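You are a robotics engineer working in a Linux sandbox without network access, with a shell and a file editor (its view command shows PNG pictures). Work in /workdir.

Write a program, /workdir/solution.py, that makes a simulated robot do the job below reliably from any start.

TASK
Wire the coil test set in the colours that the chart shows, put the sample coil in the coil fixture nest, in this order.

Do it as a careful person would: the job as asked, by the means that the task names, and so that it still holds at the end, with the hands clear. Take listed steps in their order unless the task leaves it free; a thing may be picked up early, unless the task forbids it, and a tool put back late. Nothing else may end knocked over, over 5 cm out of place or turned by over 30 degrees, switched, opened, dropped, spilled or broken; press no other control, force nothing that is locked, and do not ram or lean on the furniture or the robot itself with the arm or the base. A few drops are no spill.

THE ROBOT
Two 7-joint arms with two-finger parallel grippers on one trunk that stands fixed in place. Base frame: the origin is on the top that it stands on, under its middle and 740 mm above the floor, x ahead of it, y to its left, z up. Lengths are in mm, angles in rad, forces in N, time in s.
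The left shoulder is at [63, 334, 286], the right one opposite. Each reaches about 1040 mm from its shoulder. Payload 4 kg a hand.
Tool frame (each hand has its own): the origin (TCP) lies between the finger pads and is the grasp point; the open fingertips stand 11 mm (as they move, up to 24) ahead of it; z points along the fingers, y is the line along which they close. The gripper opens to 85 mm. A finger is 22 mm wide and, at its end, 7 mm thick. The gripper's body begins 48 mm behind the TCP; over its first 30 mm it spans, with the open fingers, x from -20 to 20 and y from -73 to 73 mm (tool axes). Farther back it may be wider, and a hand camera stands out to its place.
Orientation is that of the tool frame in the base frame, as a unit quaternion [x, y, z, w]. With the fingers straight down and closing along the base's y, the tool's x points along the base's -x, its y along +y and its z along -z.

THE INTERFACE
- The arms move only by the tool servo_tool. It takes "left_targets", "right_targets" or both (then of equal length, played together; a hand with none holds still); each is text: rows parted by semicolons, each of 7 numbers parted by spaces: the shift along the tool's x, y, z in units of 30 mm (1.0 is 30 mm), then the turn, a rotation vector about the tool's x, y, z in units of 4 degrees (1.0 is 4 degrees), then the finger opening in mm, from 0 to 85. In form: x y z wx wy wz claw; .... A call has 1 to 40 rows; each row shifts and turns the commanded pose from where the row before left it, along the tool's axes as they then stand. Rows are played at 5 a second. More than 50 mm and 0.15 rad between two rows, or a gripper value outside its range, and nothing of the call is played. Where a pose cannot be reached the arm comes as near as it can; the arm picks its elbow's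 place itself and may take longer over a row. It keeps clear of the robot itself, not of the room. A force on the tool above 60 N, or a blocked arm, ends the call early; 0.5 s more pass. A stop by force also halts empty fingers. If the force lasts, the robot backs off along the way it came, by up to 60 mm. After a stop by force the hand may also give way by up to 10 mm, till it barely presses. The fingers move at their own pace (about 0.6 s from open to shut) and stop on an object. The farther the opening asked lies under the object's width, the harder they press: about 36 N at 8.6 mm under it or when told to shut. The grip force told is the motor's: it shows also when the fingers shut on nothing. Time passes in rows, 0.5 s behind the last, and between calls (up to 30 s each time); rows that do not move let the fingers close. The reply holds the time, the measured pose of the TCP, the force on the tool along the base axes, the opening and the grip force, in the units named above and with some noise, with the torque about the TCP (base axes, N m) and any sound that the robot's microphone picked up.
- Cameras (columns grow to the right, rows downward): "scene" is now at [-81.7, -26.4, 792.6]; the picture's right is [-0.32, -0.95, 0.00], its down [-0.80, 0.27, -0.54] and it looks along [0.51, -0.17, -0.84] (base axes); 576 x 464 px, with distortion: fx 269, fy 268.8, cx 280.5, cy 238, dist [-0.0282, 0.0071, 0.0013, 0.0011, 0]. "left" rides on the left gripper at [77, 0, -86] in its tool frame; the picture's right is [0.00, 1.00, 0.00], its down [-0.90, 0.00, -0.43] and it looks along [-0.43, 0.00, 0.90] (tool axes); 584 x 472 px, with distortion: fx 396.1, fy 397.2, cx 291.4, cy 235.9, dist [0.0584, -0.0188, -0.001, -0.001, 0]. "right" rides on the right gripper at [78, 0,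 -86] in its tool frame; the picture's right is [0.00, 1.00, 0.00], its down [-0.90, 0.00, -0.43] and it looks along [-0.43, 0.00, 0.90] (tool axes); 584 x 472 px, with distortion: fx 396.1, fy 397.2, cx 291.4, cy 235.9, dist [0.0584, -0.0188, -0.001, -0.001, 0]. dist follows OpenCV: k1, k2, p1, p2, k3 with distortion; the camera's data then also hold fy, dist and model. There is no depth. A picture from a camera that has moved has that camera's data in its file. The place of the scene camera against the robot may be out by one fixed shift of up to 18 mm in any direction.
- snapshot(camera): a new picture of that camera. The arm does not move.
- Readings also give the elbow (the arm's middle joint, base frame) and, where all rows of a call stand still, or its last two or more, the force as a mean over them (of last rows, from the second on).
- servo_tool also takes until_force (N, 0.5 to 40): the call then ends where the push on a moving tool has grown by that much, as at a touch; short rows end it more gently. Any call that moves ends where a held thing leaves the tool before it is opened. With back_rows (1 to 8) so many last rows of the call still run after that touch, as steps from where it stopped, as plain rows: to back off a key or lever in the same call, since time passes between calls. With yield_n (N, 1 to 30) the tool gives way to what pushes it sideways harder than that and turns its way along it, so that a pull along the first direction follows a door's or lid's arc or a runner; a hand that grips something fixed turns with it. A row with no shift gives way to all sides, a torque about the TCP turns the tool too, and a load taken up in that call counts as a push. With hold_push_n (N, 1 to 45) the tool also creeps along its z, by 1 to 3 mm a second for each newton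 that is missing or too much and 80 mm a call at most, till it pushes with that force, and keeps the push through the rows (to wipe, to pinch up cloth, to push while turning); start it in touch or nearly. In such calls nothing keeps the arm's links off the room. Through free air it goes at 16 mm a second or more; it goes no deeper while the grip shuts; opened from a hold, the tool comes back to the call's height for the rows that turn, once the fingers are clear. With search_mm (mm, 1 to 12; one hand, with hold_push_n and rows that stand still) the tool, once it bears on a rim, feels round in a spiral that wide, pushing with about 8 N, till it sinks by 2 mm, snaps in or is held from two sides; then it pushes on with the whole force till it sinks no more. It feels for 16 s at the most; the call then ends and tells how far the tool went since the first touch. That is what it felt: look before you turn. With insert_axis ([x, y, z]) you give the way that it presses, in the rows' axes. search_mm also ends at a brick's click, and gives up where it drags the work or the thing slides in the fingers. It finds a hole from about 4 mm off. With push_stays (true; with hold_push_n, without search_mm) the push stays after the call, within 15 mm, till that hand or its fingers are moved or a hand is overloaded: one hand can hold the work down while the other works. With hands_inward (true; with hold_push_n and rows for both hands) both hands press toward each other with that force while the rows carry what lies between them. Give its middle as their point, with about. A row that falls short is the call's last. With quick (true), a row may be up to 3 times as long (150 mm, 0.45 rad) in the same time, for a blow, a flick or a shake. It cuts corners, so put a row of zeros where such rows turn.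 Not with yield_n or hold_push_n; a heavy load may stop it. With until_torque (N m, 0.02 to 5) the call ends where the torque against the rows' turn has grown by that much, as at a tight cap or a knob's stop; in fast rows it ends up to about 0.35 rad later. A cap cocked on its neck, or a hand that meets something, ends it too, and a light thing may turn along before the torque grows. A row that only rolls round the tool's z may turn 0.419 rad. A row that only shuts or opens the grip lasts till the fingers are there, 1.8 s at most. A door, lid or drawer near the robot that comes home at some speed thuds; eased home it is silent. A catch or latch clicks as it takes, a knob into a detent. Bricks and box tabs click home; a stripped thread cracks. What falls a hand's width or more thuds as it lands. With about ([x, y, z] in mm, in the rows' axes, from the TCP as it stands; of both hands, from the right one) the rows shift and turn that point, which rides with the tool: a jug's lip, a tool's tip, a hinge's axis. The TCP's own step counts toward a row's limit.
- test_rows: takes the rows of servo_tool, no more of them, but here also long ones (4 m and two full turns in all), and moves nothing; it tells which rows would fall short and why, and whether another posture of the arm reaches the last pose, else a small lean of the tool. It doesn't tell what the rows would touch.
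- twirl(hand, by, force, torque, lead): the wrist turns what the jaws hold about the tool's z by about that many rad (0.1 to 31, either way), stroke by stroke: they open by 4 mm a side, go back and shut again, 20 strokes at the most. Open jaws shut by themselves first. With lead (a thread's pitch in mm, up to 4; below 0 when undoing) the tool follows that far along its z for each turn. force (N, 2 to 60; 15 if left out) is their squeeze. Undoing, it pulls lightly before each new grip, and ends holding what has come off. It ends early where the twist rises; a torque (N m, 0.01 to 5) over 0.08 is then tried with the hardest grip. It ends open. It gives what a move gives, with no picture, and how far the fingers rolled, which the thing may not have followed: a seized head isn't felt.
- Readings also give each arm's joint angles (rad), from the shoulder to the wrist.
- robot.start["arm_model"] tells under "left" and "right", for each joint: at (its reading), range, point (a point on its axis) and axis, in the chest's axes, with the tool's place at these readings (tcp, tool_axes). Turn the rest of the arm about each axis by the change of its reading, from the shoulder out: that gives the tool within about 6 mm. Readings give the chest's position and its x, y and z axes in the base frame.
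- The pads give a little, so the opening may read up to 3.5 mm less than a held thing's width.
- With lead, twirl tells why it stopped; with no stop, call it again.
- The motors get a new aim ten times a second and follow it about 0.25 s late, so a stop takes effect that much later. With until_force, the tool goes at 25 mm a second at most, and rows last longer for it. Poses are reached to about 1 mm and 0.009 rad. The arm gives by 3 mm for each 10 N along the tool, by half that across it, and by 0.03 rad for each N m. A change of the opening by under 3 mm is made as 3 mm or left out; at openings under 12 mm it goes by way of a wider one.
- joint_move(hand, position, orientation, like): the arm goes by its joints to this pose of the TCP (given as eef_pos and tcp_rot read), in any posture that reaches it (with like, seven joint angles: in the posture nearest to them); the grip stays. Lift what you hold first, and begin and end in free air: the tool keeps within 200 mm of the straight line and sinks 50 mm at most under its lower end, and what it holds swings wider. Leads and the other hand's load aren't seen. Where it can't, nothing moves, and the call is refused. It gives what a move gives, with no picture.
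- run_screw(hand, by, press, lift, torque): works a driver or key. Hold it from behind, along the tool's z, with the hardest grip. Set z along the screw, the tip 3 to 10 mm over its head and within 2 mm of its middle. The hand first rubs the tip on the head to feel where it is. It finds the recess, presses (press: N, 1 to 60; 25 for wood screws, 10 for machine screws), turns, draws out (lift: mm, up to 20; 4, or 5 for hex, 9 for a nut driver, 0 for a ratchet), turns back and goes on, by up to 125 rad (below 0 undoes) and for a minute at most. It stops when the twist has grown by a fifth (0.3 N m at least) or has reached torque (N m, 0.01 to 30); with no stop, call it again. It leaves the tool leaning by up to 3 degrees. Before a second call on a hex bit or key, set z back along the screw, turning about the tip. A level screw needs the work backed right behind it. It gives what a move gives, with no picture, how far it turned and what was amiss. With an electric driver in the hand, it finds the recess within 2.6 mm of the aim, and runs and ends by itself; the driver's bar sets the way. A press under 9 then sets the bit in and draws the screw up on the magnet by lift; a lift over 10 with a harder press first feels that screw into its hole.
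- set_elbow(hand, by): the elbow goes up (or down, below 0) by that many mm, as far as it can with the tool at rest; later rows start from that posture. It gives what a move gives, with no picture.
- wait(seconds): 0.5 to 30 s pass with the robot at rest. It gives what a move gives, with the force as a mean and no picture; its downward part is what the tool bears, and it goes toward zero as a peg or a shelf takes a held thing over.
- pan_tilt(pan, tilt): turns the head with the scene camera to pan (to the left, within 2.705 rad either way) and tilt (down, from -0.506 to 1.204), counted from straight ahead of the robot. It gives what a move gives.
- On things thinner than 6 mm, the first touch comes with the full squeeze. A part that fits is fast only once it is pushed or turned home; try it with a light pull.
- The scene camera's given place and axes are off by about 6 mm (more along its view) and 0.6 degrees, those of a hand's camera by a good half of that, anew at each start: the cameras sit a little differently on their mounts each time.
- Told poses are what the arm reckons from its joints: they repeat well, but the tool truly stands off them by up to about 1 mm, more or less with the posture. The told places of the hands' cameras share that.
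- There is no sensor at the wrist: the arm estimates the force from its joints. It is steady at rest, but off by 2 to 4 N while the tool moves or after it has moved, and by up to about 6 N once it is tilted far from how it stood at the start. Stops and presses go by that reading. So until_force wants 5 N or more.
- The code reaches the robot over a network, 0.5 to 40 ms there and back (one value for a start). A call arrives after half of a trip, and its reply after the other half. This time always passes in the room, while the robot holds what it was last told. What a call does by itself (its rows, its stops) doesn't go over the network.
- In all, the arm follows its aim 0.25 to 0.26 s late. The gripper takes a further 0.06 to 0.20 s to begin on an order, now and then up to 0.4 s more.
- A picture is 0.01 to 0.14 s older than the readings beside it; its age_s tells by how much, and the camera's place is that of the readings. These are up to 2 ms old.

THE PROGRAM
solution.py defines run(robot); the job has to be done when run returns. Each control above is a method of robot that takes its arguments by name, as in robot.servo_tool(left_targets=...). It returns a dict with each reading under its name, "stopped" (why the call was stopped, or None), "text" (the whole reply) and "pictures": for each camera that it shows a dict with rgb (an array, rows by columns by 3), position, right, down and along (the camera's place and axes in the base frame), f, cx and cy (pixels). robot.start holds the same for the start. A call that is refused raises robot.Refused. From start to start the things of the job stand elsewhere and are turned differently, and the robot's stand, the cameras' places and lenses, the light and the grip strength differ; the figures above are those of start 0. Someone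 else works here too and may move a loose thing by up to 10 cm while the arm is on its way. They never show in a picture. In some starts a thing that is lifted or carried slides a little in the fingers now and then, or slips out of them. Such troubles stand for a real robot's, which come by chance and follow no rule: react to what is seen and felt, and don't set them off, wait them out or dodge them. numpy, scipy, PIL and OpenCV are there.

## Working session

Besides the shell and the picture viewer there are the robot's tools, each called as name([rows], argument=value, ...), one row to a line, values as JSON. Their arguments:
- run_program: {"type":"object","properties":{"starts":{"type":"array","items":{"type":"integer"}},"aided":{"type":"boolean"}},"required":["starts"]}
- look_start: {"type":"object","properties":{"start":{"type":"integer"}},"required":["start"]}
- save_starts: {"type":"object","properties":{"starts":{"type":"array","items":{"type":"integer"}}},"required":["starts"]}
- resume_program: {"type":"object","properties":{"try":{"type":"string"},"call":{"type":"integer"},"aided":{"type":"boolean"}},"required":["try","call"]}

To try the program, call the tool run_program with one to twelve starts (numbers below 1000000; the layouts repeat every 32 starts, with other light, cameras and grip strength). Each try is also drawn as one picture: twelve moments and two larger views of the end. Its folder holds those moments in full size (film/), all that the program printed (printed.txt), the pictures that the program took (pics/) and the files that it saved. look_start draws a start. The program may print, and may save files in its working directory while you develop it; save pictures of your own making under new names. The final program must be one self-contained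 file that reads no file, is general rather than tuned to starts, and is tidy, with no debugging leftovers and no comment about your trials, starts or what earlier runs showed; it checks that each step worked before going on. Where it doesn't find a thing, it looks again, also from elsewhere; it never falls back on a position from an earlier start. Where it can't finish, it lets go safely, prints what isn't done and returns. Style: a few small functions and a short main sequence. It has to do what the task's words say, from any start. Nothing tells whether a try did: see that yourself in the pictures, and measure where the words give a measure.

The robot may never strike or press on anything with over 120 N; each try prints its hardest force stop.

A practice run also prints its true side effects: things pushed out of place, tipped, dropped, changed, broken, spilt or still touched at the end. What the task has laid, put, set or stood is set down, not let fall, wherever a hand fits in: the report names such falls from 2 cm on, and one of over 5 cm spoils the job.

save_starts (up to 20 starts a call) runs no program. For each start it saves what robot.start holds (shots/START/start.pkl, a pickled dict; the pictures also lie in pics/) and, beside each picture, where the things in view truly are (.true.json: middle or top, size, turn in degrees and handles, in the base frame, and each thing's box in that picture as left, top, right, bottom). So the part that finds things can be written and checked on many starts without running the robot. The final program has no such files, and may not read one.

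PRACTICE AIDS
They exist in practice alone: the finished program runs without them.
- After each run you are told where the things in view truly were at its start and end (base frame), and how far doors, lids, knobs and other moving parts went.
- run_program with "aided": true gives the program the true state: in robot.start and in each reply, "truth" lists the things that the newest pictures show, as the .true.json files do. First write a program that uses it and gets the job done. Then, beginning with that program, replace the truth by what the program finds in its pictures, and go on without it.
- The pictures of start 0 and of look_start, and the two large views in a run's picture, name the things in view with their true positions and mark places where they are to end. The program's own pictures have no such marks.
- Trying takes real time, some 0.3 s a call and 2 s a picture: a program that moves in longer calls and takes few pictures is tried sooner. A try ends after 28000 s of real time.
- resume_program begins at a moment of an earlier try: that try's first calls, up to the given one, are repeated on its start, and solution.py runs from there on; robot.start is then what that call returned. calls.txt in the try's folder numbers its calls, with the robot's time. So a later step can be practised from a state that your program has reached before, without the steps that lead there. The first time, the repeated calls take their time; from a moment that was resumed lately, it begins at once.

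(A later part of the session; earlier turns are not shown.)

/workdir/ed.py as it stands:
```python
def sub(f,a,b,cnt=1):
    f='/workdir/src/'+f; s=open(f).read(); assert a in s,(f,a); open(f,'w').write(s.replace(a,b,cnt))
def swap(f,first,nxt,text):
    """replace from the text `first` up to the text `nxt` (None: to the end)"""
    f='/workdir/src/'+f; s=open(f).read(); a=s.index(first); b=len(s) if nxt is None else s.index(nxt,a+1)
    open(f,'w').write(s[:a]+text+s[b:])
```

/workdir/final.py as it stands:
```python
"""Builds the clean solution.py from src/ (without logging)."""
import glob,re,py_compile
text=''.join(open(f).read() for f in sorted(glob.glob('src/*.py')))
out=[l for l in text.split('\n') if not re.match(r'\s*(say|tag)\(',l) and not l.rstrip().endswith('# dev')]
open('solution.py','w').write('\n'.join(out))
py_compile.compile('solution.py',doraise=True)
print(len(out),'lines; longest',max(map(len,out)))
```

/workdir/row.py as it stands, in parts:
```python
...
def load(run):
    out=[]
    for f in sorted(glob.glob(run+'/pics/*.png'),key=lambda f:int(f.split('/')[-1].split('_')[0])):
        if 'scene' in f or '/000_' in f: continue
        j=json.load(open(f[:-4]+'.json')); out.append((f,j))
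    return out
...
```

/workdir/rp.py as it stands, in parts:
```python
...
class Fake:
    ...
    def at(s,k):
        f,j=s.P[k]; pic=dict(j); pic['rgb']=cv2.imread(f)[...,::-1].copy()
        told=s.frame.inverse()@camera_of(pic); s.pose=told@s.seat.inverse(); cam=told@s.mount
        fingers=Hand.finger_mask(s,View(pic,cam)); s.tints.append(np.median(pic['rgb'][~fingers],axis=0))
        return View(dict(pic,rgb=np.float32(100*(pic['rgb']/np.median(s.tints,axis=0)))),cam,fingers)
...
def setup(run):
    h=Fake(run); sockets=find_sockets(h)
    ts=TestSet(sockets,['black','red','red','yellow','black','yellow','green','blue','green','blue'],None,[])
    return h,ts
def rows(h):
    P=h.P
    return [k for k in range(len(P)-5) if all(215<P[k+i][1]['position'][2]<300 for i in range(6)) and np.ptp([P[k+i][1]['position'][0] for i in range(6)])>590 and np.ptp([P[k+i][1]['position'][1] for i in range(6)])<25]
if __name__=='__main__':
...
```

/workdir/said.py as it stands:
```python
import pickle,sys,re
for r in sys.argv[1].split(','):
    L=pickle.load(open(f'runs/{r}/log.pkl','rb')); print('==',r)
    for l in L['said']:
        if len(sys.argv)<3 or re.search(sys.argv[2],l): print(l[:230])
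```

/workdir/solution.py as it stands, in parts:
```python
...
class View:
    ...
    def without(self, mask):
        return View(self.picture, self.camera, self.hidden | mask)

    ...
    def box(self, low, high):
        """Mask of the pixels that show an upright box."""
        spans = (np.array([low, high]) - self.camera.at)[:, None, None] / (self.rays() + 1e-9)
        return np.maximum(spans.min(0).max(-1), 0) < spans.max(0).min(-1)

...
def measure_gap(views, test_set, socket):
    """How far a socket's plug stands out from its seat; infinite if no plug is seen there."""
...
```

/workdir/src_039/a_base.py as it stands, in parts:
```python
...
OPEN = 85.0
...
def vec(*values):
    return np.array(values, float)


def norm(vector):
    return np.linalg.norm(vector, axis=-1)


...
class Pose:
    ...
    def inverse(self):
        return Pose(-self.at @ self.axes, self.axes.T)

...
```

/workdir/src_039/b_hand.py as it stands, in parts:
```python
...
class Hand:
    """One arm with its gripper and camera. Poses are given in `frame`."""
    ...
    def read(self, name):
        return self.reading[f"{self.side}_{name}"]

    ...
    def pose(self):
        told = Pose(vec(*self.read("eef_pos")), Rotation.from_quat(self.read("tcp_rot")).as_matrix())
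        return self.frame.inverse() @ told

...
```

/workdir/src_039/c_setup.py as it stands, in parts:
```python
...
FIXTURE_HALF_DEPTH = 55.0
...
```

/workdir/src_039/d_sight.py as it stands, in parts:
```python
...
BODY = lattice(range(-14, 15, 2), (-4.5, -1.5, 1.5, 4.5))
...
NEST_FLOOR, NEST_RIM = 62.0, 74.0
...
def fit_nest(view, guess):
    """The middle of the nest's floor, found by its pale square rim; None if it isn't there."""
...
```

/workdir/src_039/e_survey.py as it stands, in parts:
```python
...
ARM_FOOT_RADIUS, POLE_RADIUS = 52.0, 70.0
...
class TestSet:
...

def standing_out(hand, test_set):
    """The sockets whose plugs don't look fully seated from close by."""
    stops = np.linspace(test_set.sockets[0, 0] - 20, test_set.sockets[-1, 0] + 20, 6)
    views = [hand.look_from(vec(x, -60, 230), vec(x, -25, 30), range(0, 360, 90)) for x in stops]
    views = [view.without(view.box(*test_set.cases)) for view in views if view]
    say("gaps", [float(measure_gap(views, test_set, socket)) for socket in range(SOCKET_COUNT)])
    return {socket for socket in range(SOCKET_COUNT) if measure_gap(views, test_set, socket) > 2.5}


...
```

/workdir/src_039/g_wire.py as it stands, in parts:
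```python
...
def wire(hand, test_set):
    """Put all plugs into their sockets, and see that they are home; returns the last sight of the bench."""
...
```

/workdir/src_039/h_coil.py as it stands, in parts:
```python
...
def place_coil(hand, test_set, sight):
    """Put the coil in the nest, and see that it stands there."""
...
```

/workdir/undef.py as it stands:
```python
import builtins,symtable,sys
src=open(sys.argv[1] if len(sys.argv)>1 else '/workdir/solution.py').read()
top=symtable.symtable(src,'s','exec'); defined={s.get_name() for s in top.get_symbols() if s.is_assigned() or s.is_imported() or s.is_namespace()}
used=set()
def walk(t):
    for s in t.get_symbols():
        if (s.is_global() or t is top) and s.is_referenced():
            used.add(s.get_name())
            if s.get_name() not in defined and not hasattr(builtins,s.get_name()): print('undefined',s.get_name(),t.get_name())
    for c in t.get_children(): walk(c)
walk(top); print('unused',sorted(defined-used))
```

```bash
cd /workdir && cat > h6.py <<'E'
"""h6.py BODY RUN:CALL...: resume harness for log-less runs"""
import sys,base64,pickle
sys.modules['solution']=__import__('final_039')
from rp import *
states={}
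for spec in sys.argv[2:]:
    name,call=spec.split(':'); run='runs/'+name; n=name.split('start')[1]
    h,ts0=setup(run)
    start=pickle.load(open('shots/%s/start.pkl'%n,'rb'))
    class R: pass
    R.start=start
    hand=Hand(R,h.side,h.frame); hand.mount=h.mount
    middle=vec(ts0.sockets[4:8, 0].mean(), FIXTURE_HALF_DEPTH, NEST_FLOOR)
    for k in range(h.k,h.k+4):
        v=h.at(k)
        if norm((v.camera.at-middle)[:2])<40:
            nest=fit_nest(v,middle); print(name,k,nest); break
    foot,pole=hand.frame.inverse()([hand.foot,np.zeros(3)])
    ts=TestSet(ts0.sockets,ts0.colours,nest,[(foot, ARM_FOOT_RADIUS), (pole, POLE_RADIUS)])
    st={k:x for k,x in start.items() if k!='truth'}; st['pictures']={c:{k:(np.asarray(x).tolist()) for k,x in p.items() if k!='rgb'} for c,p in st['pictures'].items()}
    clock=[float(l.split()[1]) for l in open(run+'/calls.txt') if l.split()[0]==call][0]
    states[clock]=dict(start=st,frame=(h.frame.at,h.frame.axes),mount=(h.mount.at,h.mount.axes),side=h.side,set=dict(ts.__dict__))
blob=base64.b64encode(pickle.dumps(states)).decode()
open('dev/state.py','w').write(open(sys.argv[1]).read()+'''

def run(robot):
    import base64
    states = pickle.loads(base64.b64decode("%s"))
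    S = states[min(states, key=lambda clock: abs(clock - robot.start['clock']))]
    class R:
        start = S['start']
        def __getattr__(self, name): return getattr(robot, name)
    hand = Hand(R(), S['side'], Pose(*S['frame'])); hand.mount = Pose(*S['mount'])
    hand.reading = robot.wait(seconds=0.5); hand.aim = hand.pose; hand.claw = 24.0 if hand.width < 40 else OPEN
    test_set = TestSet(**S['set']); say("set", test_set)
    try:
        body(robot, hand, test_set)
    except Unfinished as reason:
        print("Not done:", reason)
''' % blob)
E
cat > dev/b7.py <<'E'


USED = range(10)
_play = Hand.play
def _told_play(self, rows, **options):
    done = _play(self, rows, **options)
    if self.reading.get("heard"): say("HEARD", self.reading["heard"], self.pose.at, self)
    return done
Hand.play = _told_play
def body(robot, hand, test_set):
    place_coil(hand, test_set, wire(hand, test_set))
    print('done')
E
python3 - <<'E'
from ed import *
import glob
f=[f for f in glob.glob('src/*.py') if 'def standing_out' in open(f).read()][0]; print(f)
s=open(f).read(); i=s.index('def standing_out'); print(s[i:i+700])
E
python3 h6.py dev/b7.py 039_start1032:383 039_start1044:405
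```

```text
src/e_survey.py
def standing_out(hand, test_set):
    """The sockets whose plugs don't look fully seated from close by."""
    stops = np.linspace(test_set.sockets[0, 0] - 20, test_set.sockets[-1, 0] + 20, 6)
    views = [hand.look_from(vec(x, -60, 230), vec(x, -25, 30), range(0, 360, 90)) for x in stops]
    views = [view.without(view.box(*test_set.cases)) for view in views if view]
    say("gaps", [float(measure_gap(views, test_set, socket)) for socket in range(SOCKET_COUNT)])
    return {socket for socket in range(SOCKET_COUNT) if measure_gap(views, test_set, socket) > 2.5}


def look_closely(hand, point, across, distance=200.0):
    """Pictures of a point from above, from either side of it."""
    views
039_start1032 10 [ 0.6 54.5 62. ]
039_start1044 10 [17.5 55.  62. ]
```

```bash
cd /workdir && sed -i 's/if measure_gap(views, test_set, socket) > 2.5}/if measure_gap(views, test_set, socket) > 1.5}/' src/e_survey.py && grep -n "> 1.5}" src/e_survey.py && ./build.sh dev/log.py dev/state.py dev/run.py && echo built
```

```text
201:    return {socket for socket in range(SOCKET_COUNT) if measure_gap(views, test_set, socket) > 1.5}
built
```

resume_program(try="039_start1032", call=383)

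```text
start 1032: the program ran to its end; ended at 1369 s after 87 calls; force stops 0; side effects: none; picture: runs/041_start1032/film.png
truly, at the start (base frame, mm): red lead middle [545.0, -306.0, 2.0]; red plug middle [278.0, -323.0, 7.0], turned 94.0 degrees; red plug middle [811.0, -290.0, 7.0], turned -86.0 degrees; black lead middle [370.0, -223.0, 2.0]; black plug middle [112.0, -162.0, 7.0], turned 82.0 degrees; black plug middle [630.0, -274.0, 7.0], turned -92.0 degrees; yellow lead middle [382.0, -201.0, 3.0]; yellow plug middle [119.0, -247.0, 7.0], turned 99.0 degrees; yellow plug middle [645.0, -156.0, 7.0], turned -80.0 degrees; green lead middle [471.0, -237.0, 3.0]; green plug middle [209.0, -276.0, 7.0], turned 92.0 degrees; green plug middle [732.0, -231.0, 7.0], turned -105.0 degrees; blue lead middle [484.0, -139.0, 2.0]; blue plug middle [217.0, -134.0, 7.0], turned 89.0 degrees; blue plug middle [751.0, -144.0, 7.0], turned -91.0 degrees; sample coil middle [830.0, -227.0, 21.0], turned 36.0 degrees
truly, at the end (base frame, mm): red lead middle [250.0, -253.0, 13.0]; red plug middle [315.0, -113.0, 30.0], turned 0.0 degrees; red plug middle [205.0, -113.0, 30.0], turned 0.0 degrees; black lead middle [302.0, -234.0, 13.0]; black plug middle [461.0, -113.0, 30.0], turned 19.0 degrees; black plug middle [155.0, -113.0, 30.0], turned 0.0 degrees; yellow lead middle [432.0, -252.0, 10.0]; yellow plug middle [507.0, -113.0, 30.0], turned 0.0 degrees; yellow plug middle [365.0, -113.0, 30.0], turned 0.0 degrees; green lead middle [614.0, -251.0, 10.0]; green plug middle [553.0, -113.0, 30.0], turned 0.0 degrees; blue lead middle [592.0, -140.0, 44.0]; blue plug middle [599.0, -113.0, 30.0], turned 60.0 degrees; blue plug middle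 [745.0, -113.0, 30.0], turned 180.0 degrees; sample coil middle [528.0, -46.0, 83.0], turned -2.0 degrees; coil fixture nest top [530.0, -45.0, 62.0], turned 0.0 degrees
done
```

resume_program(try="039_start1044", call=405)

```text
start 1044: the program ran to its end; ended at 1441 s after 90 calls; force stops 0; side effects: none; picture: runs/042_start1044/film.png
truly, at the start (base frame, mm): red lead middle [576.0, -238.0, 3.0]; red plug middle [321.0, -161.0, 7.0], turned 77.0 degrees; red plug middle [834.0, -297.0, 7.0], turned -91.0 degrees; black lead middle [380.0, -237.0, 2.0]; black plug middle [116.0, -253.0, 7.0], turned 92.0 degrees; black plug middle [642.0, -208.0, 7.0], turned -95.0 degrees; yellow lead middle [493.0, -307.0, 2.0]; yellow plug middle [226.0, -308.0, 7.0], turned 90.0 degrees; yellow plug middle [760.0, -306.0, 7.0], turned -90.0 degrees; green lead middle [494.0, -269.0, 3.0]; green plug middle [227.0, -260.0, 7.0], turned 89.0 degrees; green plug middle [760.0, -262.0, 7.0], turned -88.0 degrees; blue lead middle [512.0, -198.0, 2.0]; blue plug middle [246.0, -212.0, 7.0], turned 91.0 degrees; blue plug middle [779.0, -184.0, 7.0], turned -87.0 degrees; sample coil middle [855.0, -91.0, 21.0], turned 33.0 degrees
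truly, at the end (base frame, mm): red lead middle [289.0, -291.0, 13.0]; red plug middle [315.0, -163.0, 30.0], turned 0.0 degrees; red plug middle [205.0, -163.0, 30.0], turned 0.0 degrees; black lead middle [306.0, -286.0, 17.0]; black plug middle [461.0, -163.0, 30.0], turned -162.0 degrees; black plug middle [155.0, -163.0, 30.0], turned 0.0 degrees; yellow lead middle [437.0, -302.0, 11.0]; yellow plug middle [507.0, -163.0, 30.0], turned 0.0 degrees; yellow plug middle [365.0, -163.0, 30.0], turned 0.0 degrees; green lead middle [610.0, -301.0, 11.0]; green plug middle [553.0, -163.0, 30.0], turned 0.0 degrees; green plug middle [695.0, -163.0, 30.0], turned 0.0 degrees; blue lead middle [671.0, -302.0, 12.0]; blue plug middle [599.0, -163.0, 30.0], turned 0.0 degrees; sample coil middle [529.0, -95.0, 83.0], turned 0.0 degrees; coil fixture nest top [530.0, -95.0, 62.0], turned 0.0 degrees
done
```

```bash
cd /workdir && cp final_039.py solution.py; python3 said.py 041_start1032,042_start1044 | cut -c1-200
```

```text
== 041_start1032
v0 set [ 0.6 54.5 62. ]
v3 survey loose  | in 0123456789 | coil [ 302. -126.    0.] [t1218 #8 w85.1 F[-1, 0, 1]  ]
v9 gaps [0.0, 2.0, 0.0, 0.0, 1.0, 1.0, 0.0, 0.0, 0.0, 0.0]
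v11 again 1 2.00
v11 press False 6 [-319.7  -42.7   48.2] [  3.  -41.5   0.8] [t1279 #39 w8.1 F[3, -43, 1]  ]
v14 survey loose  | in 0123456789 | coil [ 302. -126.    0.] [t1296 #49 w85.1 F[-2, 1, -1]  ]
v20 gaps [0.0, 0.0, 0.0, 0.0, 0.0, 0.0, 0.0, 0.0, 0.0, 0.0]
v22 coil False (array([ 302.1, -127.1,    0. ]), array([80.9, 58.8,  0. ]), array([  0.,   0., 100.])) [ 0.6 54.5 62. ]
v22 move True [(array([ 302.1, -127.1,   40. ]), array([ 33.8,  -5.4, -94. ])), (array([  0.6,  54.5, 102. ]), array([ 24.2, -24.2, -94. ]))]
v24 slide [0 0]
v24 lowered [-0.3  0.2  0.7] [t1360 #79 w34.7 F[1, 1, 2] stopped in row 7 (right hand): the force on the tool changed by as muc ]
v26 coil True (array([ 0.3, 54. , 62. ]), array([98.2, 19.1,  0. ]), array([  0.,   0., 100.])) [ 0.6 54.5 62. ]
== 042_start1044
v0 set [17.5 55.  62. ]
v3 survey loose  | in 0123456789 | coil [345.  62.   0.] [t1287 #8 w85.2 F[2, 1, 0]  ]
v9 gaps [0.0, 0.0, 0.0, 2.0, -1.0, 0.0, -1.0, 0.0, -1.0, 0.0]
v11 again 3 2.00
v11 press False 6 [-146.9  -46.4   48.8] [ -0.8 -42.3   1.7] [t1346 #39 w8.4 F[-1, -43, 2]  ]
v14 survey loose  | in 0123456789 | coil [347.  60.   0.] [t1365 #50 w85.2 F[1, 0, -1]  ]
v20 gaps [0.0, 0.0, 0.0, 0.0, 0.0, 0.0, 0.0, 0.0, 0.0, 0.0]
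v22 coil False (array([343.5,  59.7,   0. ]), array([83.9, 54.5,  0. ]), array([  0.,   0., 100.])) [17.5 55.  62. ]
v22 move True [(array([343.5,  59.7,  40. ]), array([ 47.6,  15.5, -86.6])), (array([ 17.5,  55. , 102. ]), array([ 48.3, -12.9, -86.6]))]
v24 slide [0 0]
v24 lowered [-0.6  0.1  0.5] [t1432 #82 w35.2 F[2, 0, 1] stopped in row 7 (right hand): the force on the tool changed by as muc ]
v26 coil True (array([17.9, 55.3, 62. ]), array([22.5, 97.4,  0. ]), array([  0.,   0., 100.])) [17.5 55.  62. ]
```

```bash
cd /workdir && cat > rp9.py <<'E'
from rp import *
from multiprocessing import Pool
def one(run):
    try:
        h,ts=setup(run); P=h.P
        ks=[k for k in range(len(P)-5) if all(215<P[k+i][1]['position'][2]<300 for i in range(6)) and np.ptp([P[k+i][1]['position'][0] for i in range(6)])>590 and np.ptp([P[k+i][1]['position'][1] for i in range(6)])<70]
        if not ks: return run+' no row'
        k=ks[-1]; vs=[h.at(k+i) for i in range(6)]; vs=[v.without(v.box(*ts.cases)) for v in vs]
        return '%s %s'%(run[5:],[float(measure_gap(vs,ts,s)) for s in range(10)])
    except Exception as e: return run+' '+repr(e)[:60]
with Pool(4) as p:
    for l in p.imap(one,sorted(glob.glob('runs/03[019]_start*'))): print(l)
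E
timeout 400 python3 rp9.py; python3 final.py && python3 undef.py && cp solution.py final_043.py && rm -rf src_043 && cp -r src src_043 && diff final_039.py final_043.py; grep -n -i -E "\b(start [0-9]|trial|debug|todo|earlier run|pickle|open\(|truth|say\(|tag\()" solution.py
```

```text
030_start1000 [0.0, 0.0, 0.0, 1.0, 0.0, 0.0, -1.0, 0.0, 1.0, 0.0]
030_start1001 [0.0, 0.0, 0.0, 1.0, 0.0, 0.0, -1.0, 0.0, 0.0, 0.0]
030_start1002 [0.0, 0.0, 0.0, 0.0, 0.0, 0.0, 0.0, 0.0, 0.0, 0.0]
030_start1003 [0.0, 0.0, 0.0, 0.0, 0.0, 0.0, 0.0, 0.0, 0.0, 0.0]
030_start1004 [-1.0, -1.0, -1.0, 0.0, 0.0, 0.0, -1.0, -1.0, 0.0, 0.0]
030_start1005 [0.0, 0.0, 0.0, 0.0, 0.0, 0.0, 0.0, 1.0, 0.0, 0.0]
030_start1006 [0.0, 0.0, 0.0, 1.0, 0.0, 1.0, 0.0, 0.0, 0.0, 0.0]
030_start1007 [0.0, 0.0, 1.0, 1.0, 0.0, 1.0, 0.0, 0.0, -1.0, 0.0]
030_start1008 [-1.0, 0.0, 0.0, 0.0, 0.0, 0.0, 0.0, 0.0, 0.0, 0.0]
030_start1009 [0.0, 0.0, 0.0, 0.0, 0.0, 0.0, 0.0, 0.0, -1.0, 0.0]
030_start1010 [0.0, 0.0, 1.0, 0.0, 0.0, 1.0, 0.0, 0.0, -1.0, 0.0]
030_start1011 [0.0, 0.0, 0.0, 0.0, 0.0, 0.0, -1.0, 0.0, -1.0, 0.0]
runs/031_start1012 no row
031_start1013 [-1.0, -1.0, -1.0, 0.0, 0.0, -1.0, 0.0, 0.0, 0.0, 0.0]
031_start1014 [0.0, 1.0, 0.0, 0.0, 0.0, 0.0, 0.0, 0.0, 0.0, 0.0]
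031_start1015 [-1.0, -1.0, -1.0, 0.0, 0.0, 0.0, 0.0, 0.0, 0.0, 0.0]
031_start1016 [0.0, 0.0, 0.0, 0.0, 0.0, 1.0, 0.0, 0.0, 0.0, 0.0]
031_start1017 [0.0, 0.0, 0.0, 1.0, 0.0, 1.0, 0.0, 0.0, 0.0, 0.0]
031_start1018 [0.0, 0.0, 0.0, -1.0, 0.0, 0.0, 0.0, 0.0, 0.0, 0.0]
031_start1019 [0.0, 0.0, 0.0, 1.0, 0.0, 1.0, 0.0, 0.0, 0.0, 1.0]
031_start1020 [-2.0, -1.0, 0.0, 1.0, 0.0, -1.0, -1.0, 0.0, 1.0, 0.0]
031_start1021 [1.0, 1.0, 0.0, 1.0, 0.0, 0.0, 0.0, 0.0, 0.0, 0.0]
031_start1022 [0.0, 0.0, 0.0, 0.0, 0.0, 1.0, 0.0, 0.0, 0.0, 0.0]
031_start1023 [-1.0, -1.0, 0.0, 0.0, 0.0, 1.0, 0.0, 0.0, 0.0, 0.0]
039_start1024 [0.0, 0.0, -1.0, 0.0, 0.0, 0.0, -1.0, 0.0, 0.0, 0.0]
039_start1025 [1.0, 0.0, 0.0, 0.0, 0.0, 0.0, 0.0, 0.0, -1.0, 1.0]
039_start1026 [0.0, 0.0, -1.0, 0.0, 0.0, 0.0, 0.0, 0.0, 0.0, 0.0]
039_start1027 [0.0, 0.0, 0.0, 0.0, 0.0, 1.0, 0.0, 0.0, 0.0, 0.0]
039_start1028 [0.0, 0.0, 0.0, 1.0, 1.0, 1.0, 1.0, 2.0, 0.0, 1.0]
039_start1029 [0.0, 0.0, 0.0, 0.0, 0.0, 0.0, 0.0, 0.0, 0.0, 0.0]
039_start1030 [0.0, 0.0, 0.0, 0.0, 0.0, 0.0, 0.0, 0.0, -1.0, 0.0]
039_start1031 [0.0, 0.0, 0.0, 1.0, 0.0, 0.0, 0.0, 0.0, 0.0, 0.0]
039_start1032 [0.0, 2.0, 0.0, 1.0, 0.0, 0.0, 0.0, 0.0, 0.0, 0.0]
039_start1033 [1.0, 1.0, 0.0, 1.0, 0.0, 0.0, 0.0, 0.0, 0.0, 0.0]
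039_start1034 [0.0, 1.0, 0.0, 1.0, 0.0, 0.0, 0.0, 0.0, 0.0, 1.0]
039_start1044 [0.0, 0.0, 0.0, 2.0, 0.0, 0.0, 0.0, 0.0, -1.0, 0.0]
1837 lines; longest 120
unused ['run']
1086c1086
<     return {socket for socket in range(SOCKET_COUNT) if measure_gap(views, test_set, socket) > 2.5}
---
>     return {socket for socket in range(SOCKET_COUNT) if measure_gap(views, test_set, socket) > 1.5}
```

run_program(starts=[1035,1036,1037,1038,1039,1040,1041,1042,1043,1045,1049,1054])

```text
start 1035: the program ran to its end; ended at 1306 s after 442 calls; force stops 0; side effects: none; picture: runs/043_start1035/film.png
truly, at the start (base frame, mm): red lead middle [475.0, -327.0, 2.0]; red plug middle [208.0, -337.0, 7.0], turned 92.0 degrees; red plug middle [741.0, -318.0, 7.0], turned -88.0 degrees; black lead middle [523.0, -290.0, 2.0]; black plug middle [256.0, -292.0, 7.0], turned 90.0 degrees; black plug middle [790.0, -288.0, 7.0], turned -90.0 degrees; yellow lead middle [573.0, -166.0, 2.0]; yellow plug middle [306.0, -161.0, 7.0], turned 89.0 degrees; yellow plug middle [840.0, -171.0, 7.0], turned -91.0 degrees; green lead middle [394.0, -229.0, 2.0]; green plug middle [128.0, -243.0, 7.0], turned 93.0 degrees; green plug middle [661.0, -216.0, 7.0], turned -87.0 degrees; blue lead middle [533.0, -124.0, 2.0]; blue plug middle [266.0, -126.0, 7.0], turned 90.0 degrees; blue plug middle [800.0, -122.0, 7.0], turned -90.0 degrees; sample coil middle [929.0, -236.0, 21.0], turned 4.0 degrees
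truly, at the end (base frame, mm): red lead middle [268.0, -252.0, 10.0]; red plug middle [315.0, -113.0, 30.0], turned 0.0 degrees; red plug middle [205.0, -113.0, 30.0], turned 0.0 degrees; black lead middle [311.0, -234.0, 14.0]; black plug middle [461.0, -113.0, 30.0], turned 0.0 degrees; black plug middle [155.0, -113.0, 30.0], turned 0.0 degrees; yellow lead middle [442.0, -252.0, 12.0]; yellow plug middle [365.0, -114.0, 30.0], turned 0.0 degrees; yellow plug middle [507.0, -113.0, 30.0], turned 0.0 degrees; green lead middle [629.0, -252.0, 10.0]; green plug middle [553.0, -113.0, 30.0], turned 0.0 degrees; green plug middle [695.0, -113.0, 30.0], turned 0.0 degrees; blue lead middle [662.0, -250.0, 13.0]; blue plug middle [599.0, -113.0, 30.0], turned 174.0 degrees; blue plug middle [745.0, -113.0, 30.0], turned 157.0 degrees; sample coil middle [530.0, -45.0, 83.0], turned 1.0 degrees
The test set is wired and the coil is in its nest.

start 1036: the program ran to its end; ended at 1191 s after 396 calls; force stops 0; side effects: none; picture: runs/043_start1036/film.png
truly, at the start (base frame, mm): red lead middle [582.0, -280.0, 2.0]; red plug middle [322.0, -342.0, 7.0], turned 99.0 degrees; black lead middle [456.0, -303.0, 3.0]; black plug middle [206.0, -314.0, 7.0], turned 117.0 degrees; black plug middle [704.0, -293.0, 7.0], turned -59.0 degrees; yellow lead middle [373.0, -218.0, 3.0]; yellow plug middle [111.0, -259.0, 7.0], turned 95.0 degrees; yellow plug middle [631.0, -152.0, 7.0], turned -76.0 degrees; green lead middle [547.0, -135.0, 2.0]; green plug middle [280.0, -126.0, 7.0], turned 88.0 degrees; green plug middle [813.0, -143.0, 7.0], turned -92.0 degrees; blue lead middle [552.0, -185.0, 2.0]; blue plug middle [285.0, -190.0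, 7.0], turned 92.0 degrees; blue plug middle [819.0, -181.0, 7.0], turned -89.0 degrees; sample coil middle [819.0, -300.0, 21.0], turned -126.0 degrees; coil fixture nest top [530.0, -45.0, 62.0], turned 0.0 degrees
truly, at the end (base frame, mm): red lead middle [254.0, -254.0, 13.0]; red plug middle [205.0, -114.0, 30.0], turned 0.0 degrees; red plug middle [315.0, -113.0, 30.0], turned 0.0 degrees; black lead middle [306.0, -233.0, 13.0]; black plug middle [461.0, -113.0, 30.0], turned 0.0 degrees; black plug middle [155.0, -113.0, 30.0], turned 0.0 degrees; yellow lead middle [429.0, -252.0, 11.0]; yellow plug middle [507.0, -113.0, 30.0], turned 0.0 degrees; yellow plug middle [365.0, -113.0, 30.0], turned 0.0 degrees; green lead middle [585.0, -238.0, 19.0]; green plug middle [553.0, -113.0, 30.0], turned -124.0 degrees; green plug middle [695.0, -113.0, 30.0], turned 0.0 degrees; blue lead middle [670.0, -252.0, 11.0]; blue plug middle [599.0, -113.0, 30.0], turned 0.0 degrees; blue plug middle [745.0, -113.0, 30.0], turned 0.0 degrees; sample coil middle [529.0, -44.0, 83.0], turned -90.0 degrees
The test set is wired and the coil is in its nest.

start 1037: the program ran to its end; ended at 1269 s after 401 calls; force stops 0; side effects: none; picture: runs/043_start1037/film.png
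truly, at the start (base frame, mm): red lead middle [568.0, -311.0, 3.0]; red plug middle [302.0, -326.0, 7.0], turned 92.0 degrees; red plug middle [835.0, -296.0, 7.0], turned -87.0 degrees; black lead middle [482.0, -307.0, 2.0]; black plug middle [217.0, -310.0, 7.0], turned 95.0 degrees; black plug middle [748.0, -314.0, 7.0], turned -87.0 degrees; yellow lead middle [506.0, -254.0, 2.0]; yellow plug middle [239.0, -254.0, 7.0], turned 91.0 degrees; yellow plug middle [773.0, -249.0, 7.0], turned -89.0 degrees; green lead middle [567.0, -210.0, 2.0]; green plug middle [316.0, -192.0, 7.0], turned 66.0 degrees; blue lead middle [450.0, -184.0, 3.0]; blue plug middle [186.0, -153.0, 7.0], turned 85.0 degrees; blue plug middle [714.0, -222.0, 7.0], turned -94.0 degrees; sample coil middle [862.0, -105.0, 21.0], turned -4.0 degrees; coil fixture nest top [530.0, -45.0, 62.0], turned 0.0 degrees
truly, at the end (base frame, mm): red lead middle [249.0, -253.0, 14.0]; red plug middle [315.0, -113.0, 30.0], turned -176.0 degrees; red plug middle [205.0, -113.0, 30.0], turned 0.0 degrees; black lead middle [304.0, -234.0, 12.0]; black plug middle [155.0, -113.0, 30.0], turned 0.0 degrees; black plug middle [461.0, -113.0, 30.0], turned 0.0 degrees; yellow lead middle [445.0, -251.0, 10.0]; yellow plug middle [507.0, -113.0, 30.0], turned 0.0 degrees; yellow plug middle [365.0, -113.0, 30.0], turned 0.0 degrees; green lead middle [620.0, -252.0, 12.0]; green plug middle [553.0, -113.0, 30.0], turned -22.0 degrees; blue lead middle [665.0, -252.0, 14.0]; blue plug middle [599.0, -113.0, 30.0], turned -17.0 degrees; sample coil middle [530.0, -45.0, 83.0], turned 0.0 degrees; coil fixture nest top [530.0, -45.0, 62.0], turned 0.0 degrees; wiring chart middle [482.0, 210.0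, 203.0], turned 1.0 degrees
The test set is wired and the coil is in its nest.

start 1038: the program ran to its end; ended at 1177 s after 375 calls; force stops 0; side effects: none; picture: runs/043_start1038/film.png
truly, at the start (base frame, mm): red lead middle [374.0, -273.0, 3.0]; red plug middle [110.0, -237.0, 7.0], turned 81.0 degrees; red plug middle [629.0, -344.0, 7.0], turned -113.0 degrees; black lead middle [538.0, -314.0, 3.0]; black plug middle [274.0, -291.0, 7.0], turned 80.0 degrees; black plug middle [804.0, -316.0, 7.0], turned -93.0 degrees; yellow lead middle [475.0, -294.0, 3.0]; yellow plug middle [214.0, -342.0, 7.0], turned 96.0 degrees; yellow plug middle [728.0, -212.0, 7.0], turned -64.0 degrees; green lead middle [581.0, -240.0, 2.0]; green plug middle [317.0, -205.0, 7.0], turned 82.0 degrees; green plug middle [846.0, -275.0, 7.0], turned -97.0 degrees; blue lead middle [451.0, -174.0, 2.0]; blue plug middle [184.0, -184.0, 7.0], turned 92.0 degrees; blue plug middle [718.0, -165.0, 7.0], turned -88.0 degrees; sample coil middle [882.0, -149.0, 21.0], turned 139.0 degrees
truly, at the end (base frame, mm): red lead middle [251.0, -254.0, 15.0]; red plug middle [315.0, -113.0, 30.0], turned -177.0 degrees; red plug middle [205.0, -114.0, 30.0], turned 0.0 degrees; black lead middle [305.0, -234.0, 13.0]; black plug middle [461.0, -113.0, 30.0], turned 0.0 degrees; black plug middle [155.0, -114.0, 30.0], turned 0.0 degrees; yellow lead middle [437.0, -252.0, 11.0]; yellow plug middle [507.0, -113.0, 30.0], turned 0.0 degrees; yellow plug middle [365.0, -113.0, 30.0], turned 0.0 degrees; green lead middle [621.0, -253.0, 12.0]; green plug middle [695.0, -113.0, 30.0], turned 0.0 degrees; green plug middle [553.0, -113.0, 30.0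], turned 0.0 degrees; blue lead middle [672.0, -251.0, 9.0]; blue plug middle [745.0, -114.0, 30.0], turned 0.0 degrees; sample coil middle [529.0, -44.0, 83.0], turned -178.0 degrees; coil fixture nest top [530.0, -45.0, 62.0], turned 0.0 degrees
The test set is wired and the coil is in its nest.

start 1039: the program ran to its end; ended at 1623 s after 585 calls; force stops 2, the hardest at 81 N; side effects: none; picture: runs/043_start1039/film.png
truly, at the start (base frame, mm): red lead middle [570.0, -307.0, 2.0]; red plug middle [305.0, -345.0, 7.0], turned 98.0 degrees; red plug middle [834.0, -266.0, 7.0], turned -81.0 degrees; black lead middle [396.0, -232.0, 3.0]; black plug middle [144.0, -169.0, 7.0], turned 95.0 degrees; black plug middle [650.0, -301.0, 10.0], turned -97.0 degrees; yellow lead middle [479.0, -300.0, 2.0]; yellow plug middle [215.0, -341.0, 7.0], turned 99.0 degrees; yellow plug middle [743.0, -260.0, 7.0], turned -83.0 degrees; green lead middle [373.0, -220.0, 3.0]; green plug middle [106.0, -230.0, 7.0], turned 91.0 degrees; green plug middle [639.0, -207.0, 7.0], turned -88.0 degrees; blue lead middle [352.0, -130.0, 2.0]; blue plug middle [85.0, -135.0, 7.0], turned 91.0 degrees; blue plug middle [619.0, -126.0, 7.0], turned -89.0 degrees; sample coil middle [835.0, -175.0, 21.0], turned -132.0 degrees
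truly, at the end (base frame, mm): red lead middle [247.0, -253.0, 13.0]; red plug middle [315.0, -113.0, 30.0], turned 178.0 degrees; red plug middle [205.0, -113.0, 30.0], turned 0.0 degrees; black lead middle [304.0, -234.0, 12.0]; black plug middle [461.0, -113.0, 30.0], turned 0.0 degrees; black plug middle [155.0, -114.0, 30.0], turned 0.0 degrees; yellow lead middle [441.0, -252.0, 12.0]; yellow plug middle [507.0, -113.0, 30.0], turned 0.0 degrees; yellow plug middle [365.0, -114.0, 30.0], turned 0.0 degrees; green lead middle [623.0, -252.0, 11.0]; green plug middle [553.0, -113.0, 30.0], turned 0.0 degrees; green plug middle [695.0, -113.0, 30.0], turned 0.0 degrees; blue lead middle [678.0, -251.0, 12.0]; blue plug middle [599.0, -113.0, 30.0], turned 0.0 degrees; blue plug middle [745.0, -113.0, 30.0], turned 0.0 degrees; sample coil middle [530.0, -45.0, 83.0], turned -91.0 degrees
The test set is wired and the coil is in its nest.

start 1040: the program ran to its end; ended at 1554 s after 486 calls; force stops 0; side effects: kelvin black lead a on the floor; kelvin black lead b on the floor; picture: runs/043_start1040/film.png
truly, at the start (base frame, mm): red lead middle [548.0, -349.0, 2.0]; red plug middle [281.0, -351.0, 7.0], turned 90.0 degrees; red plug middle [815.0, -347.0, 7.0], turned -90.0 degrees; black lead middle [394.0, -268.0, 2.0]; black plug middle [134.0, -238.0, 7.0], turned 94.0 degrees; black plug middle [654.0, -305.0, 7.0], turned -89.0 degrees; yellow lead middle [495.0, -257.0, 3.0]; yellow plug middle [230.0, -261.0, 7.0], turned 96.0 degrees; yellow plug middle [759.0, -284.0, 7.0], turned -92.0 degrees; green lead middle [553.0, -208.0, 2.0]; green plug middle [287.0, -222.0, 7.0], turned 91.0 degrees; green plug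 middle [820.0, -193.0, 7.0], turned -87.0 degrees; blue lead middle [601.0, -126.0, 2.0]; blue plug middle [336.0, -161.0, 7.0], turned 98.0 degrees; blue plug middle [865.0, -89.0, 7.0], turned -78.0 degrees; sample coil middle [857.0, -260.0, 21.0], turned 90.0 degrees
truly, at the end (base frame, mm): red lead middle [264.0, -253.0, 12.0]; red plug middle [315.0, -113.0, 30.0], turned 0.0 degrees; red plug middle [205.0, -113.0, 30.0], turned 0.0 degrees; black lead middle [208.0, -339.0, -734.0]; black plug middle [303.0, -463.0, -730.0], turned -37.0 degrees; black plug middle [252.0, -394.0, -733.0], turned -31.0 degrees; yellow lead middle [457.0, -251.0, 14.0]; yellow plug middle [507.0, -113.0, 30.0], turned 0.0 degrees; yellow plug middle [365.0, -113.0, 30.0], turned 0.0 degrees; green lead middle [635.0, -251.0, 12.0]; green plug middle [553.0, -113.0, 30.0], turned 0.0 degrees; green plug middle [695.0, -113.0, 30.0], turned 0.0 degrees; blue lead middle [665.0, -252.0, 12.0]; blue plug middle [745.0, -113.0, 30.0], turned 0.0 degrees; blue plug middle [599.0, -113.0, 30.0], turned 0.0 degrees; sample coil middle [857.0, -260.0, 21.0], turned 90.0 degrees
Not done: the test set isn't wired and the coil isn't in its nest (2 plugs aren't in their sockets).

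start 1041: the program ran to its end; ended at 1076 s after 368 calls; force stops 0; side effects: none; picture: runs/043_start1041/film.png
truly, at the start (base frame, mm): red lead middle [536.0, -321.0, 2.0]; red plug middle [269.0, -326.0, 7.0], turned 91.0 degrees; red plug middle [803.0, -316.0, 7.0], turned -89.0 degrees; black lead middle [498.0, -287.0, 2.0]; black plug middle [231.0, -291.0, 7.0], turned 91.0 degrees; black plug middle [765.0, -283.0, 7.0], turned -89.0 degrees; yellow lead middle [566.0, -164.0, 4.0]; yellow plug middle [313.0, -109.0, 7.0], turned 97.0 degrees; yellow plug middle [821.0, -200.0, 7.0], turned -81.0 degrees; green lead middle [404.0, -177.0, 3.0]; green plug middle [141.0, -220.0, 7.0], turned 96.0 degrees; green plug middle [667.0, -129.0, 7.0], turned -82.0 degrees; blue lead middle [479.0, -188.0, 2.0]; blue plug middle [215.0, -181.0, 7.0], turned 96.0 degrees; blue plug middle [743.0, -174.0, 7.0], turned -88.0 degrees; sample coil middle [850.0, -121.0, 21.0], turned 36.0 degrees
truly, at the end (base frame, mm): red lead middle [246.0, -252.0, 14.0]; red plug middle [315.0, -113.0, 30.0], turned -177.0 degrees; red plug middle [205.0, -113.0, 30.0], turned 0.0 degrees; black lead middle [310.0, -234.0, 12.0]; black plug middle [155.0, -113.0, 30.0], turned 0.0 degrees; black plug middle [461.0, -114.0, 30.0], turned 0.0 degrees; yellow lead middle [434.0, -252.0, 11.0]; yellow plug middle [365.0, -113.0, 30.0], turned 0.0 degrees; yellow plug middle [507.0, -113.0, 30.0], turned 0.0 degrees; green lead middle [616.0, -251.0, 10.0]; green plug middle [695.0, -113.0, 30.0], turned 0.0 degrees; green plug middle [553.0, -113.0, 30.0], turned 0.0 degrees; blue lead middle [667.0, -251.0, 10.0]; blue plug middle [599.0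, -113.0, 30.0], turned 0.0 degrees; blue plug middle [745.0, -113.0, 30.0], turned 0.0 degrees; sample coil middle [890.0, -53.0, 18.0], turned -17.0 degrees
Not done: the coil isn't in its nest (no grasp was found on it).

start 1042: the program ran to its end; ended at 2079 s after 700 calls; force stops 0; side effects: none; picture: runs/043_start1042/film.png
truly, at the start (base frame, mm): red lead middle [575.0, -350.0, 2.0]; red plug middle [308.0, -344.0, 7.0], turned 89.0 degrees; red plug middle [842.0, -355.0, 7.0], turned -91.0 degrees; black lead middle [449.0, -304.0, 2.0]; black plug middle [182.0, -302.0, 7.0], turned 90.0 degrees; black plug middle [716.0, -306.0, 7.0], turned -90.0 degrees; yellow lead middle [408.0, -144.0, 2.0]; yellow plug middle [141.0, -140.0, 7.0], turned 89.0 degrees; yellow plug middle [675.0, -148.0, 7.0], turned -91.0 degrees; green lead middle [571.0, -170.0, 3.0]; green plug middle [307.0, -206.0, 7.0], turned 100.0 degrees; green plug middle [836.0, -145.0, 7.0], turned -83.0 degrees; blue lead middle [484.0, -193.0, 2.0]; blue plug middle [219.0, -176.0, 7.0], turned 88.0 degrees; blue plug middle [747.0, -197.0, 7.0], turned -80.0 degrees; sample coil middle [978.0, -52.0, 21.0], turned 20.0 degrees
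truly, at the end (base frame, mm): red lead middle [575.0, -350.0, 2.0]; red plug middle [308.0, -344.0, 7.0], turned 89.0 degrees; red plug middle [842.0, -355.0, 7.0], turned -91.0 degrees; black lead middle [280.0, -272.0, 8.0]; black plug middle [155.0, -113.0, 30.0], turned 0.0 degrees; black plug middle [524.0, -289.0, 7.0], turned -94.0 degrees; yellow lead middle [433.0, -252.0, 11.0]; yellow plug middle [507.0, -113.0, 30.0], turned 0.0 degrees; yellow plug middle [365.0, -113.0, 30.0], turned 0.0 degrees; green lead middle [624.0, -253.0, 12.0]; green plug middle [695.0, -113.0, 30.0], turned 0.0 degrees; green plug middle [553.0, -113.0, 30.0], turned 0.0 degrees; blue lead middle [664.0, -251.0, 12.0]; blue plug middle [599.0, -113.0, 30.0], turned 0.0 degrees; blue plug middle [745.0, -113.0, 30.0], turned 0.0 degrees; sample coil middle [978.0, -52.0, 21.0], turned 20.0 degrees
Not done: the test set isn't wired and the coil isn't in its nest (3 plugs aren't in their sockets).

start 1043: the program ran to its end; ended at 1088 s after 369 calls; force stops 0; side effects: none; picture: runs/043_start1043/film.png
truly, at the start (base frame, mm): red lead middle [382.0, -307.0, 2.0]; red plug middle [119.0, -263.0, 7.0], turned 84.0 degrees; red plug middle [645.0, -346.0, 7.0], turned -98.0 degrees; black lead middle [563.0, -178.0, 2.0]; black plug middle [297.0, -199.0, 7.0], turned 95.0 degrees; black plug middle [830.0, -157.0, 7.0], turned -85.0 degrees; yellow lead middle [498.0, -304.0, 3.0]; yellow plug middle [233.0, -320.0, 7.0], turned 90.0 degrees; yellow plug middle [764.0, -307.0, 7.0], turned -91.0 degrees; green lead middle [506.0, -264.0, 2.0]; green plug middle [239.0, -266.0, 7.0], turned 90.0 degrees; green plug middle [773.0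, -262.0, 7.0], turned -90.0 degrees; blue lead middle [415.0, -133.0, 2.0]; blue plug middle [148.0, -126.0, 7.0], turned 89.0 degrees; blue plug middle [682.0, -140.0, 7.0], turned -91.0 degrees; sample coil middle [849.0, -264.0, 21.0], turned 146.0 degrees
truly, at the end (base frame, mm): red lead middle [249.0, -254.0, 15.0]; red plug middle [205.0, -113.0, 30.0], turned 0.0 degrees; red plug middle [315.0, -113.0, 30.0], turned -179.0 degrees; black lead middle [305.0, -234.0, 11.0]; black plug middle [155.0, -113.0, 30.0], turned 0.0 degrees; black plug middle [461.0, -113.0, 30.0], turned 0.0 degrees; yellow lead middle [435.0, -253.0, 12.0]; yellow plug middle [365.0, -113.0, 30.0], turned 0.0 degrees; yellow plug middle [507.0, -113.0, 30.0], turned 0.0 degrees; green lead middle [613.0, -251.0, 11.0]; green plug middle [553.0, -113.0, 30.0], turned 0.0 degrees; green plug middle [695.0, -113.0, 30.0], turned 0.0 degrees; blue lead middle [666.0, -252.0, 13.0]; blue plug middle [599.0, -113.0, 30.0], turned -11.0 degrees; blue plug middle [745.0, -113.0, 30.0], turned 0.0 degrees; sample coil middle [529.0, -47.0, 83.0], turned -179.0 degrees
The test set is wired and the coil is in its nest.

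start 1045: the program ran to its end; ended at 1317 s after 422 calls; force stops 0; side effects: none; picture: runs/043_start1045/film.png
truly, at the start (base frame, mm): red lead middle [455.0, -380.0, 2.0]; red plug middle [188.0, -384.0, 7.0], turned 91.0 degrees; red plug middle [722.0, -376.0, 7.0], turned -89.0 degrees; black lead middle [474.0, -342.0, 3.0]; black plug middle [210.0, -331.0, 7.0], turned 92.0 degrees; black plug middle [738.0, -324.0, 7.0], turned -84.0 degrees; yellow lead middle [471.0, -298.0, 2.0]; yellow plug middle [207.0, -300.0, 7.0], turned 79.0 degrees; yellow plug middle [735.0, -301.0, 7.0], turned -95.0 degrees; green lead middle [550.0, -324.0, 3.0]; green plug middle [286.0, -283.0, 7.0], turned 83.0 degrees; green plug middle [814.0, -363.0, 7.0], turned -99.0 degrees; blue lead middle [449.0, -238.0, 2.0]; blue plug middle [182.0, -234.0, 7.0], turned 89.0 degrees; blue plug middle [716.0, -244.0, 7.0], turned -91.0 degrees; sample coil middle [826.0, -152.0, 21.0], turned -162.0 degrees
truly, at the end (base frame, mm): red lead middle [248.0, -303.0, 12.0]; red plug middle [205.0, -163.0, 30.0], turned 0.0 degrees; red plug middle [315.0, -163.0, 31.0], turned 0.0 degrees; black lead middle [304.0, -284.0, 12.0]; black plug middle [155.0, -163.0, 30.0], turned 0.0 degrees; black plug middle [461.0, -163.0, 30.0], turned 0.0 degrees; yellow lead middle [455.0, -298.0, 15.0]; yellow plug middle [365.0, -163.0, 30.0], turned -78.0 degrees; yellow plug middle [507.0, -163.0, 30.0], turned 26.0 degrees; green lead middle [621.0, -301.0, 11.0]; green plug middle [553.0, -163.0, 30.0], turned 0.0 degrees; green plug middle [695.0, -163.0, 30.0], turned 0.0 degrees; blue lead middle [665.0, -302.0, 11.0]; blue plug middle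 [599.0, -163.0, 30.0], turned 0.0 degrees; blue plug middle [745.0, -163.0, 30.0], turned 0.0 degrees; sample coil middle [529.0, -95.0, 83.0], turned -179.0 degrees
The test set is wired and the coil is in its nest.

start 1049: the program ran to its end; ended at 1219 s after 400 calls; force stops 0; side effects: none; picture: runs/043_start1049/film.png
truly, at the start (base frame, mm): red lead middle [446.0, 328.0, 3.0]; red plug middle [706.0, 286.0, 7.0], turned -103.0 degrees; red plug middle [181.0, 330.0, 7.0], turned 86.0 degrees; black lead middle [544.0, 307.0, 2.0]; black plug middle [808.0, 340.0, 7.0], turned -90.0 degrees; black plug middle [279.0, 287.0, 7.0], turned 94.0 degrees; yellow lead middle [603.0, 266.0, 2.0]; yellow plug middle [870.0, 286.0, 7.0], turned -85.0 degrees; yellow plug middle [337.0, 253.0, 7.0], turned 91.0 degrees; green lead middle [510.0, 233.0, 2.0]; green plug middle [777.0, 218.0, 7.0], turned -93.0 degrees; green plug middle [243.0, 248.0, 7.0], turned 87.0 degrees; blue lead middle [612.0, 152.0, 2.0]; blue plug middle [879.0, 147.0, 7.0], turned -91.0 degrees; blue plug middle [346.0, 158.0, 7.0], turned 89.0 degrees; sample coil middle [178.0, 274.0, 21.0], turned -173.0 degrees
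truly, at the end (base frame, mm): red lead middle [759.0, 251.0, 12.0]; red plug middle [685.0, 113.0, 30.0], turned 178.0 degrees; black lead middle [695.0, 233.0, 11.0]; black plug middle [845.0, 113.0, 30.0], turned -180.0 degrees; black plug middle [539.0, 113.0, 30.0], turned 180.0 degrees; yellow lead middle [559.0, 252.0, 11.0]; yellow plug middle [493.0, 113.0, 30.0], turned -180.0 degrees; yellow plug middle [635.0, 113.0, 30.0], turned 180.0 degrees; green lead middle [384.0, 251.0, 12.0]; green plug middle [305.0, 113.0, 30.0], turned 180.0 degrees; green plug middle [447.0, 113.0, 30.0], turned 180.0 degrees; blue lead middle [325.0, 251.0, 10.0]; blue plug middle [401.0, 113.0, 30.0], turned 180.0 degrees; blue plug middle [255.0, 113.0, 30.0], turned 180.0 degrees; sample coil middle [470.0, 44.0, 83.0], turned 175.0 degrees; coil fixture nest top [470.0, 45.0, 62.0], turned 180.0 degrees
The test set is wired and the coil is in its nest.

start 1054: the program ran to its end; ended at 1165 s after 381 calls; force stops 0; side effects: none; picture: runs/043_start1054/film.png
truly, at the start (base frame, mm): red lead middle [634.0, 199.0, 4.0]; red plug middle [890.0, 270.0, 7.0], turned -82.0 degrees; red plug middle [381.0, 112.0, 7.0], turned 111.0 degrees; black lead middle [471.0, 313.0, 2.0]; black plug middle [738.0, 302.0, 7.0], turned -92.0 degrees; black plug middle [205.0, 324.0, 7.0], turned 88.0 degrees; yellow lead middle [451.0, 147.0, 2.0]; yellow plug middle [718.0, 158.0, 7.0], turned -88.0 degrees; yellow plug middle [184.0, 135.0, 7.0], turned 92.0 degrees; green lead middle [507.0, 222.0, 3.0]; green plug middle [771.0, 202.0, 7.0], turned -105.0 degrees; green plug middle [240.0, 215.0, 7.0], turned 92.0 degrees; blue lead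 middle [532.0, 168.0, 2.0]; blue plug middle [798.0, 186.0, 7.0], turned -88.0 degrees; blue plug middle [266.0, 157.0, 7.0], turned 95.0 degrees; sample coil middle [175.0, 266.0, 21.0], turned -129.0 degrees
truly, at the end (base frame, mm): red lead middle [731.0, 252.0, 9.0]; red plug middle [685.0, 113.0, 30.0], turned -180.0 degrees; black lead middle [697.0, 234.0, 14.0]; black plug middle [539.0, 113.0, 31.0], turned -180.0 degrees; black plug middle [845.0, 113.0, 30.0], turned -180.0 degrees; yellow lead middle [565.0, 252.0, 12.0]; yellow plug middle [635.0, 113.0, 30.0], turned 180.0 degrees; yellow plug middle [493.0, 113.0, 30.0], turned -180.0 degrees; green lead middle [373.0, 251.0, 21.0]; green plug middle [447.0, 113.0, 30.0], turned 166.0 degrees; green plug middle [305.0, 113.0, 30.0], turned -180.0 degrees; blue lead middle [333.0, 251.0, 14.0]; blue plug middle [401.0, 113.0, 30.0], turned 126.0 degrees; blue plug middle [255.0, 113.0, 30.0], turned -180.0 degrees; sample coil middle [470.0, 45.0, 83.0], turned -90.0 degrees; coil fixture nest top [470.0, 45.0, 62.0], turned -180.0 degrees
The test set is wired and the coil is in its nest.
```

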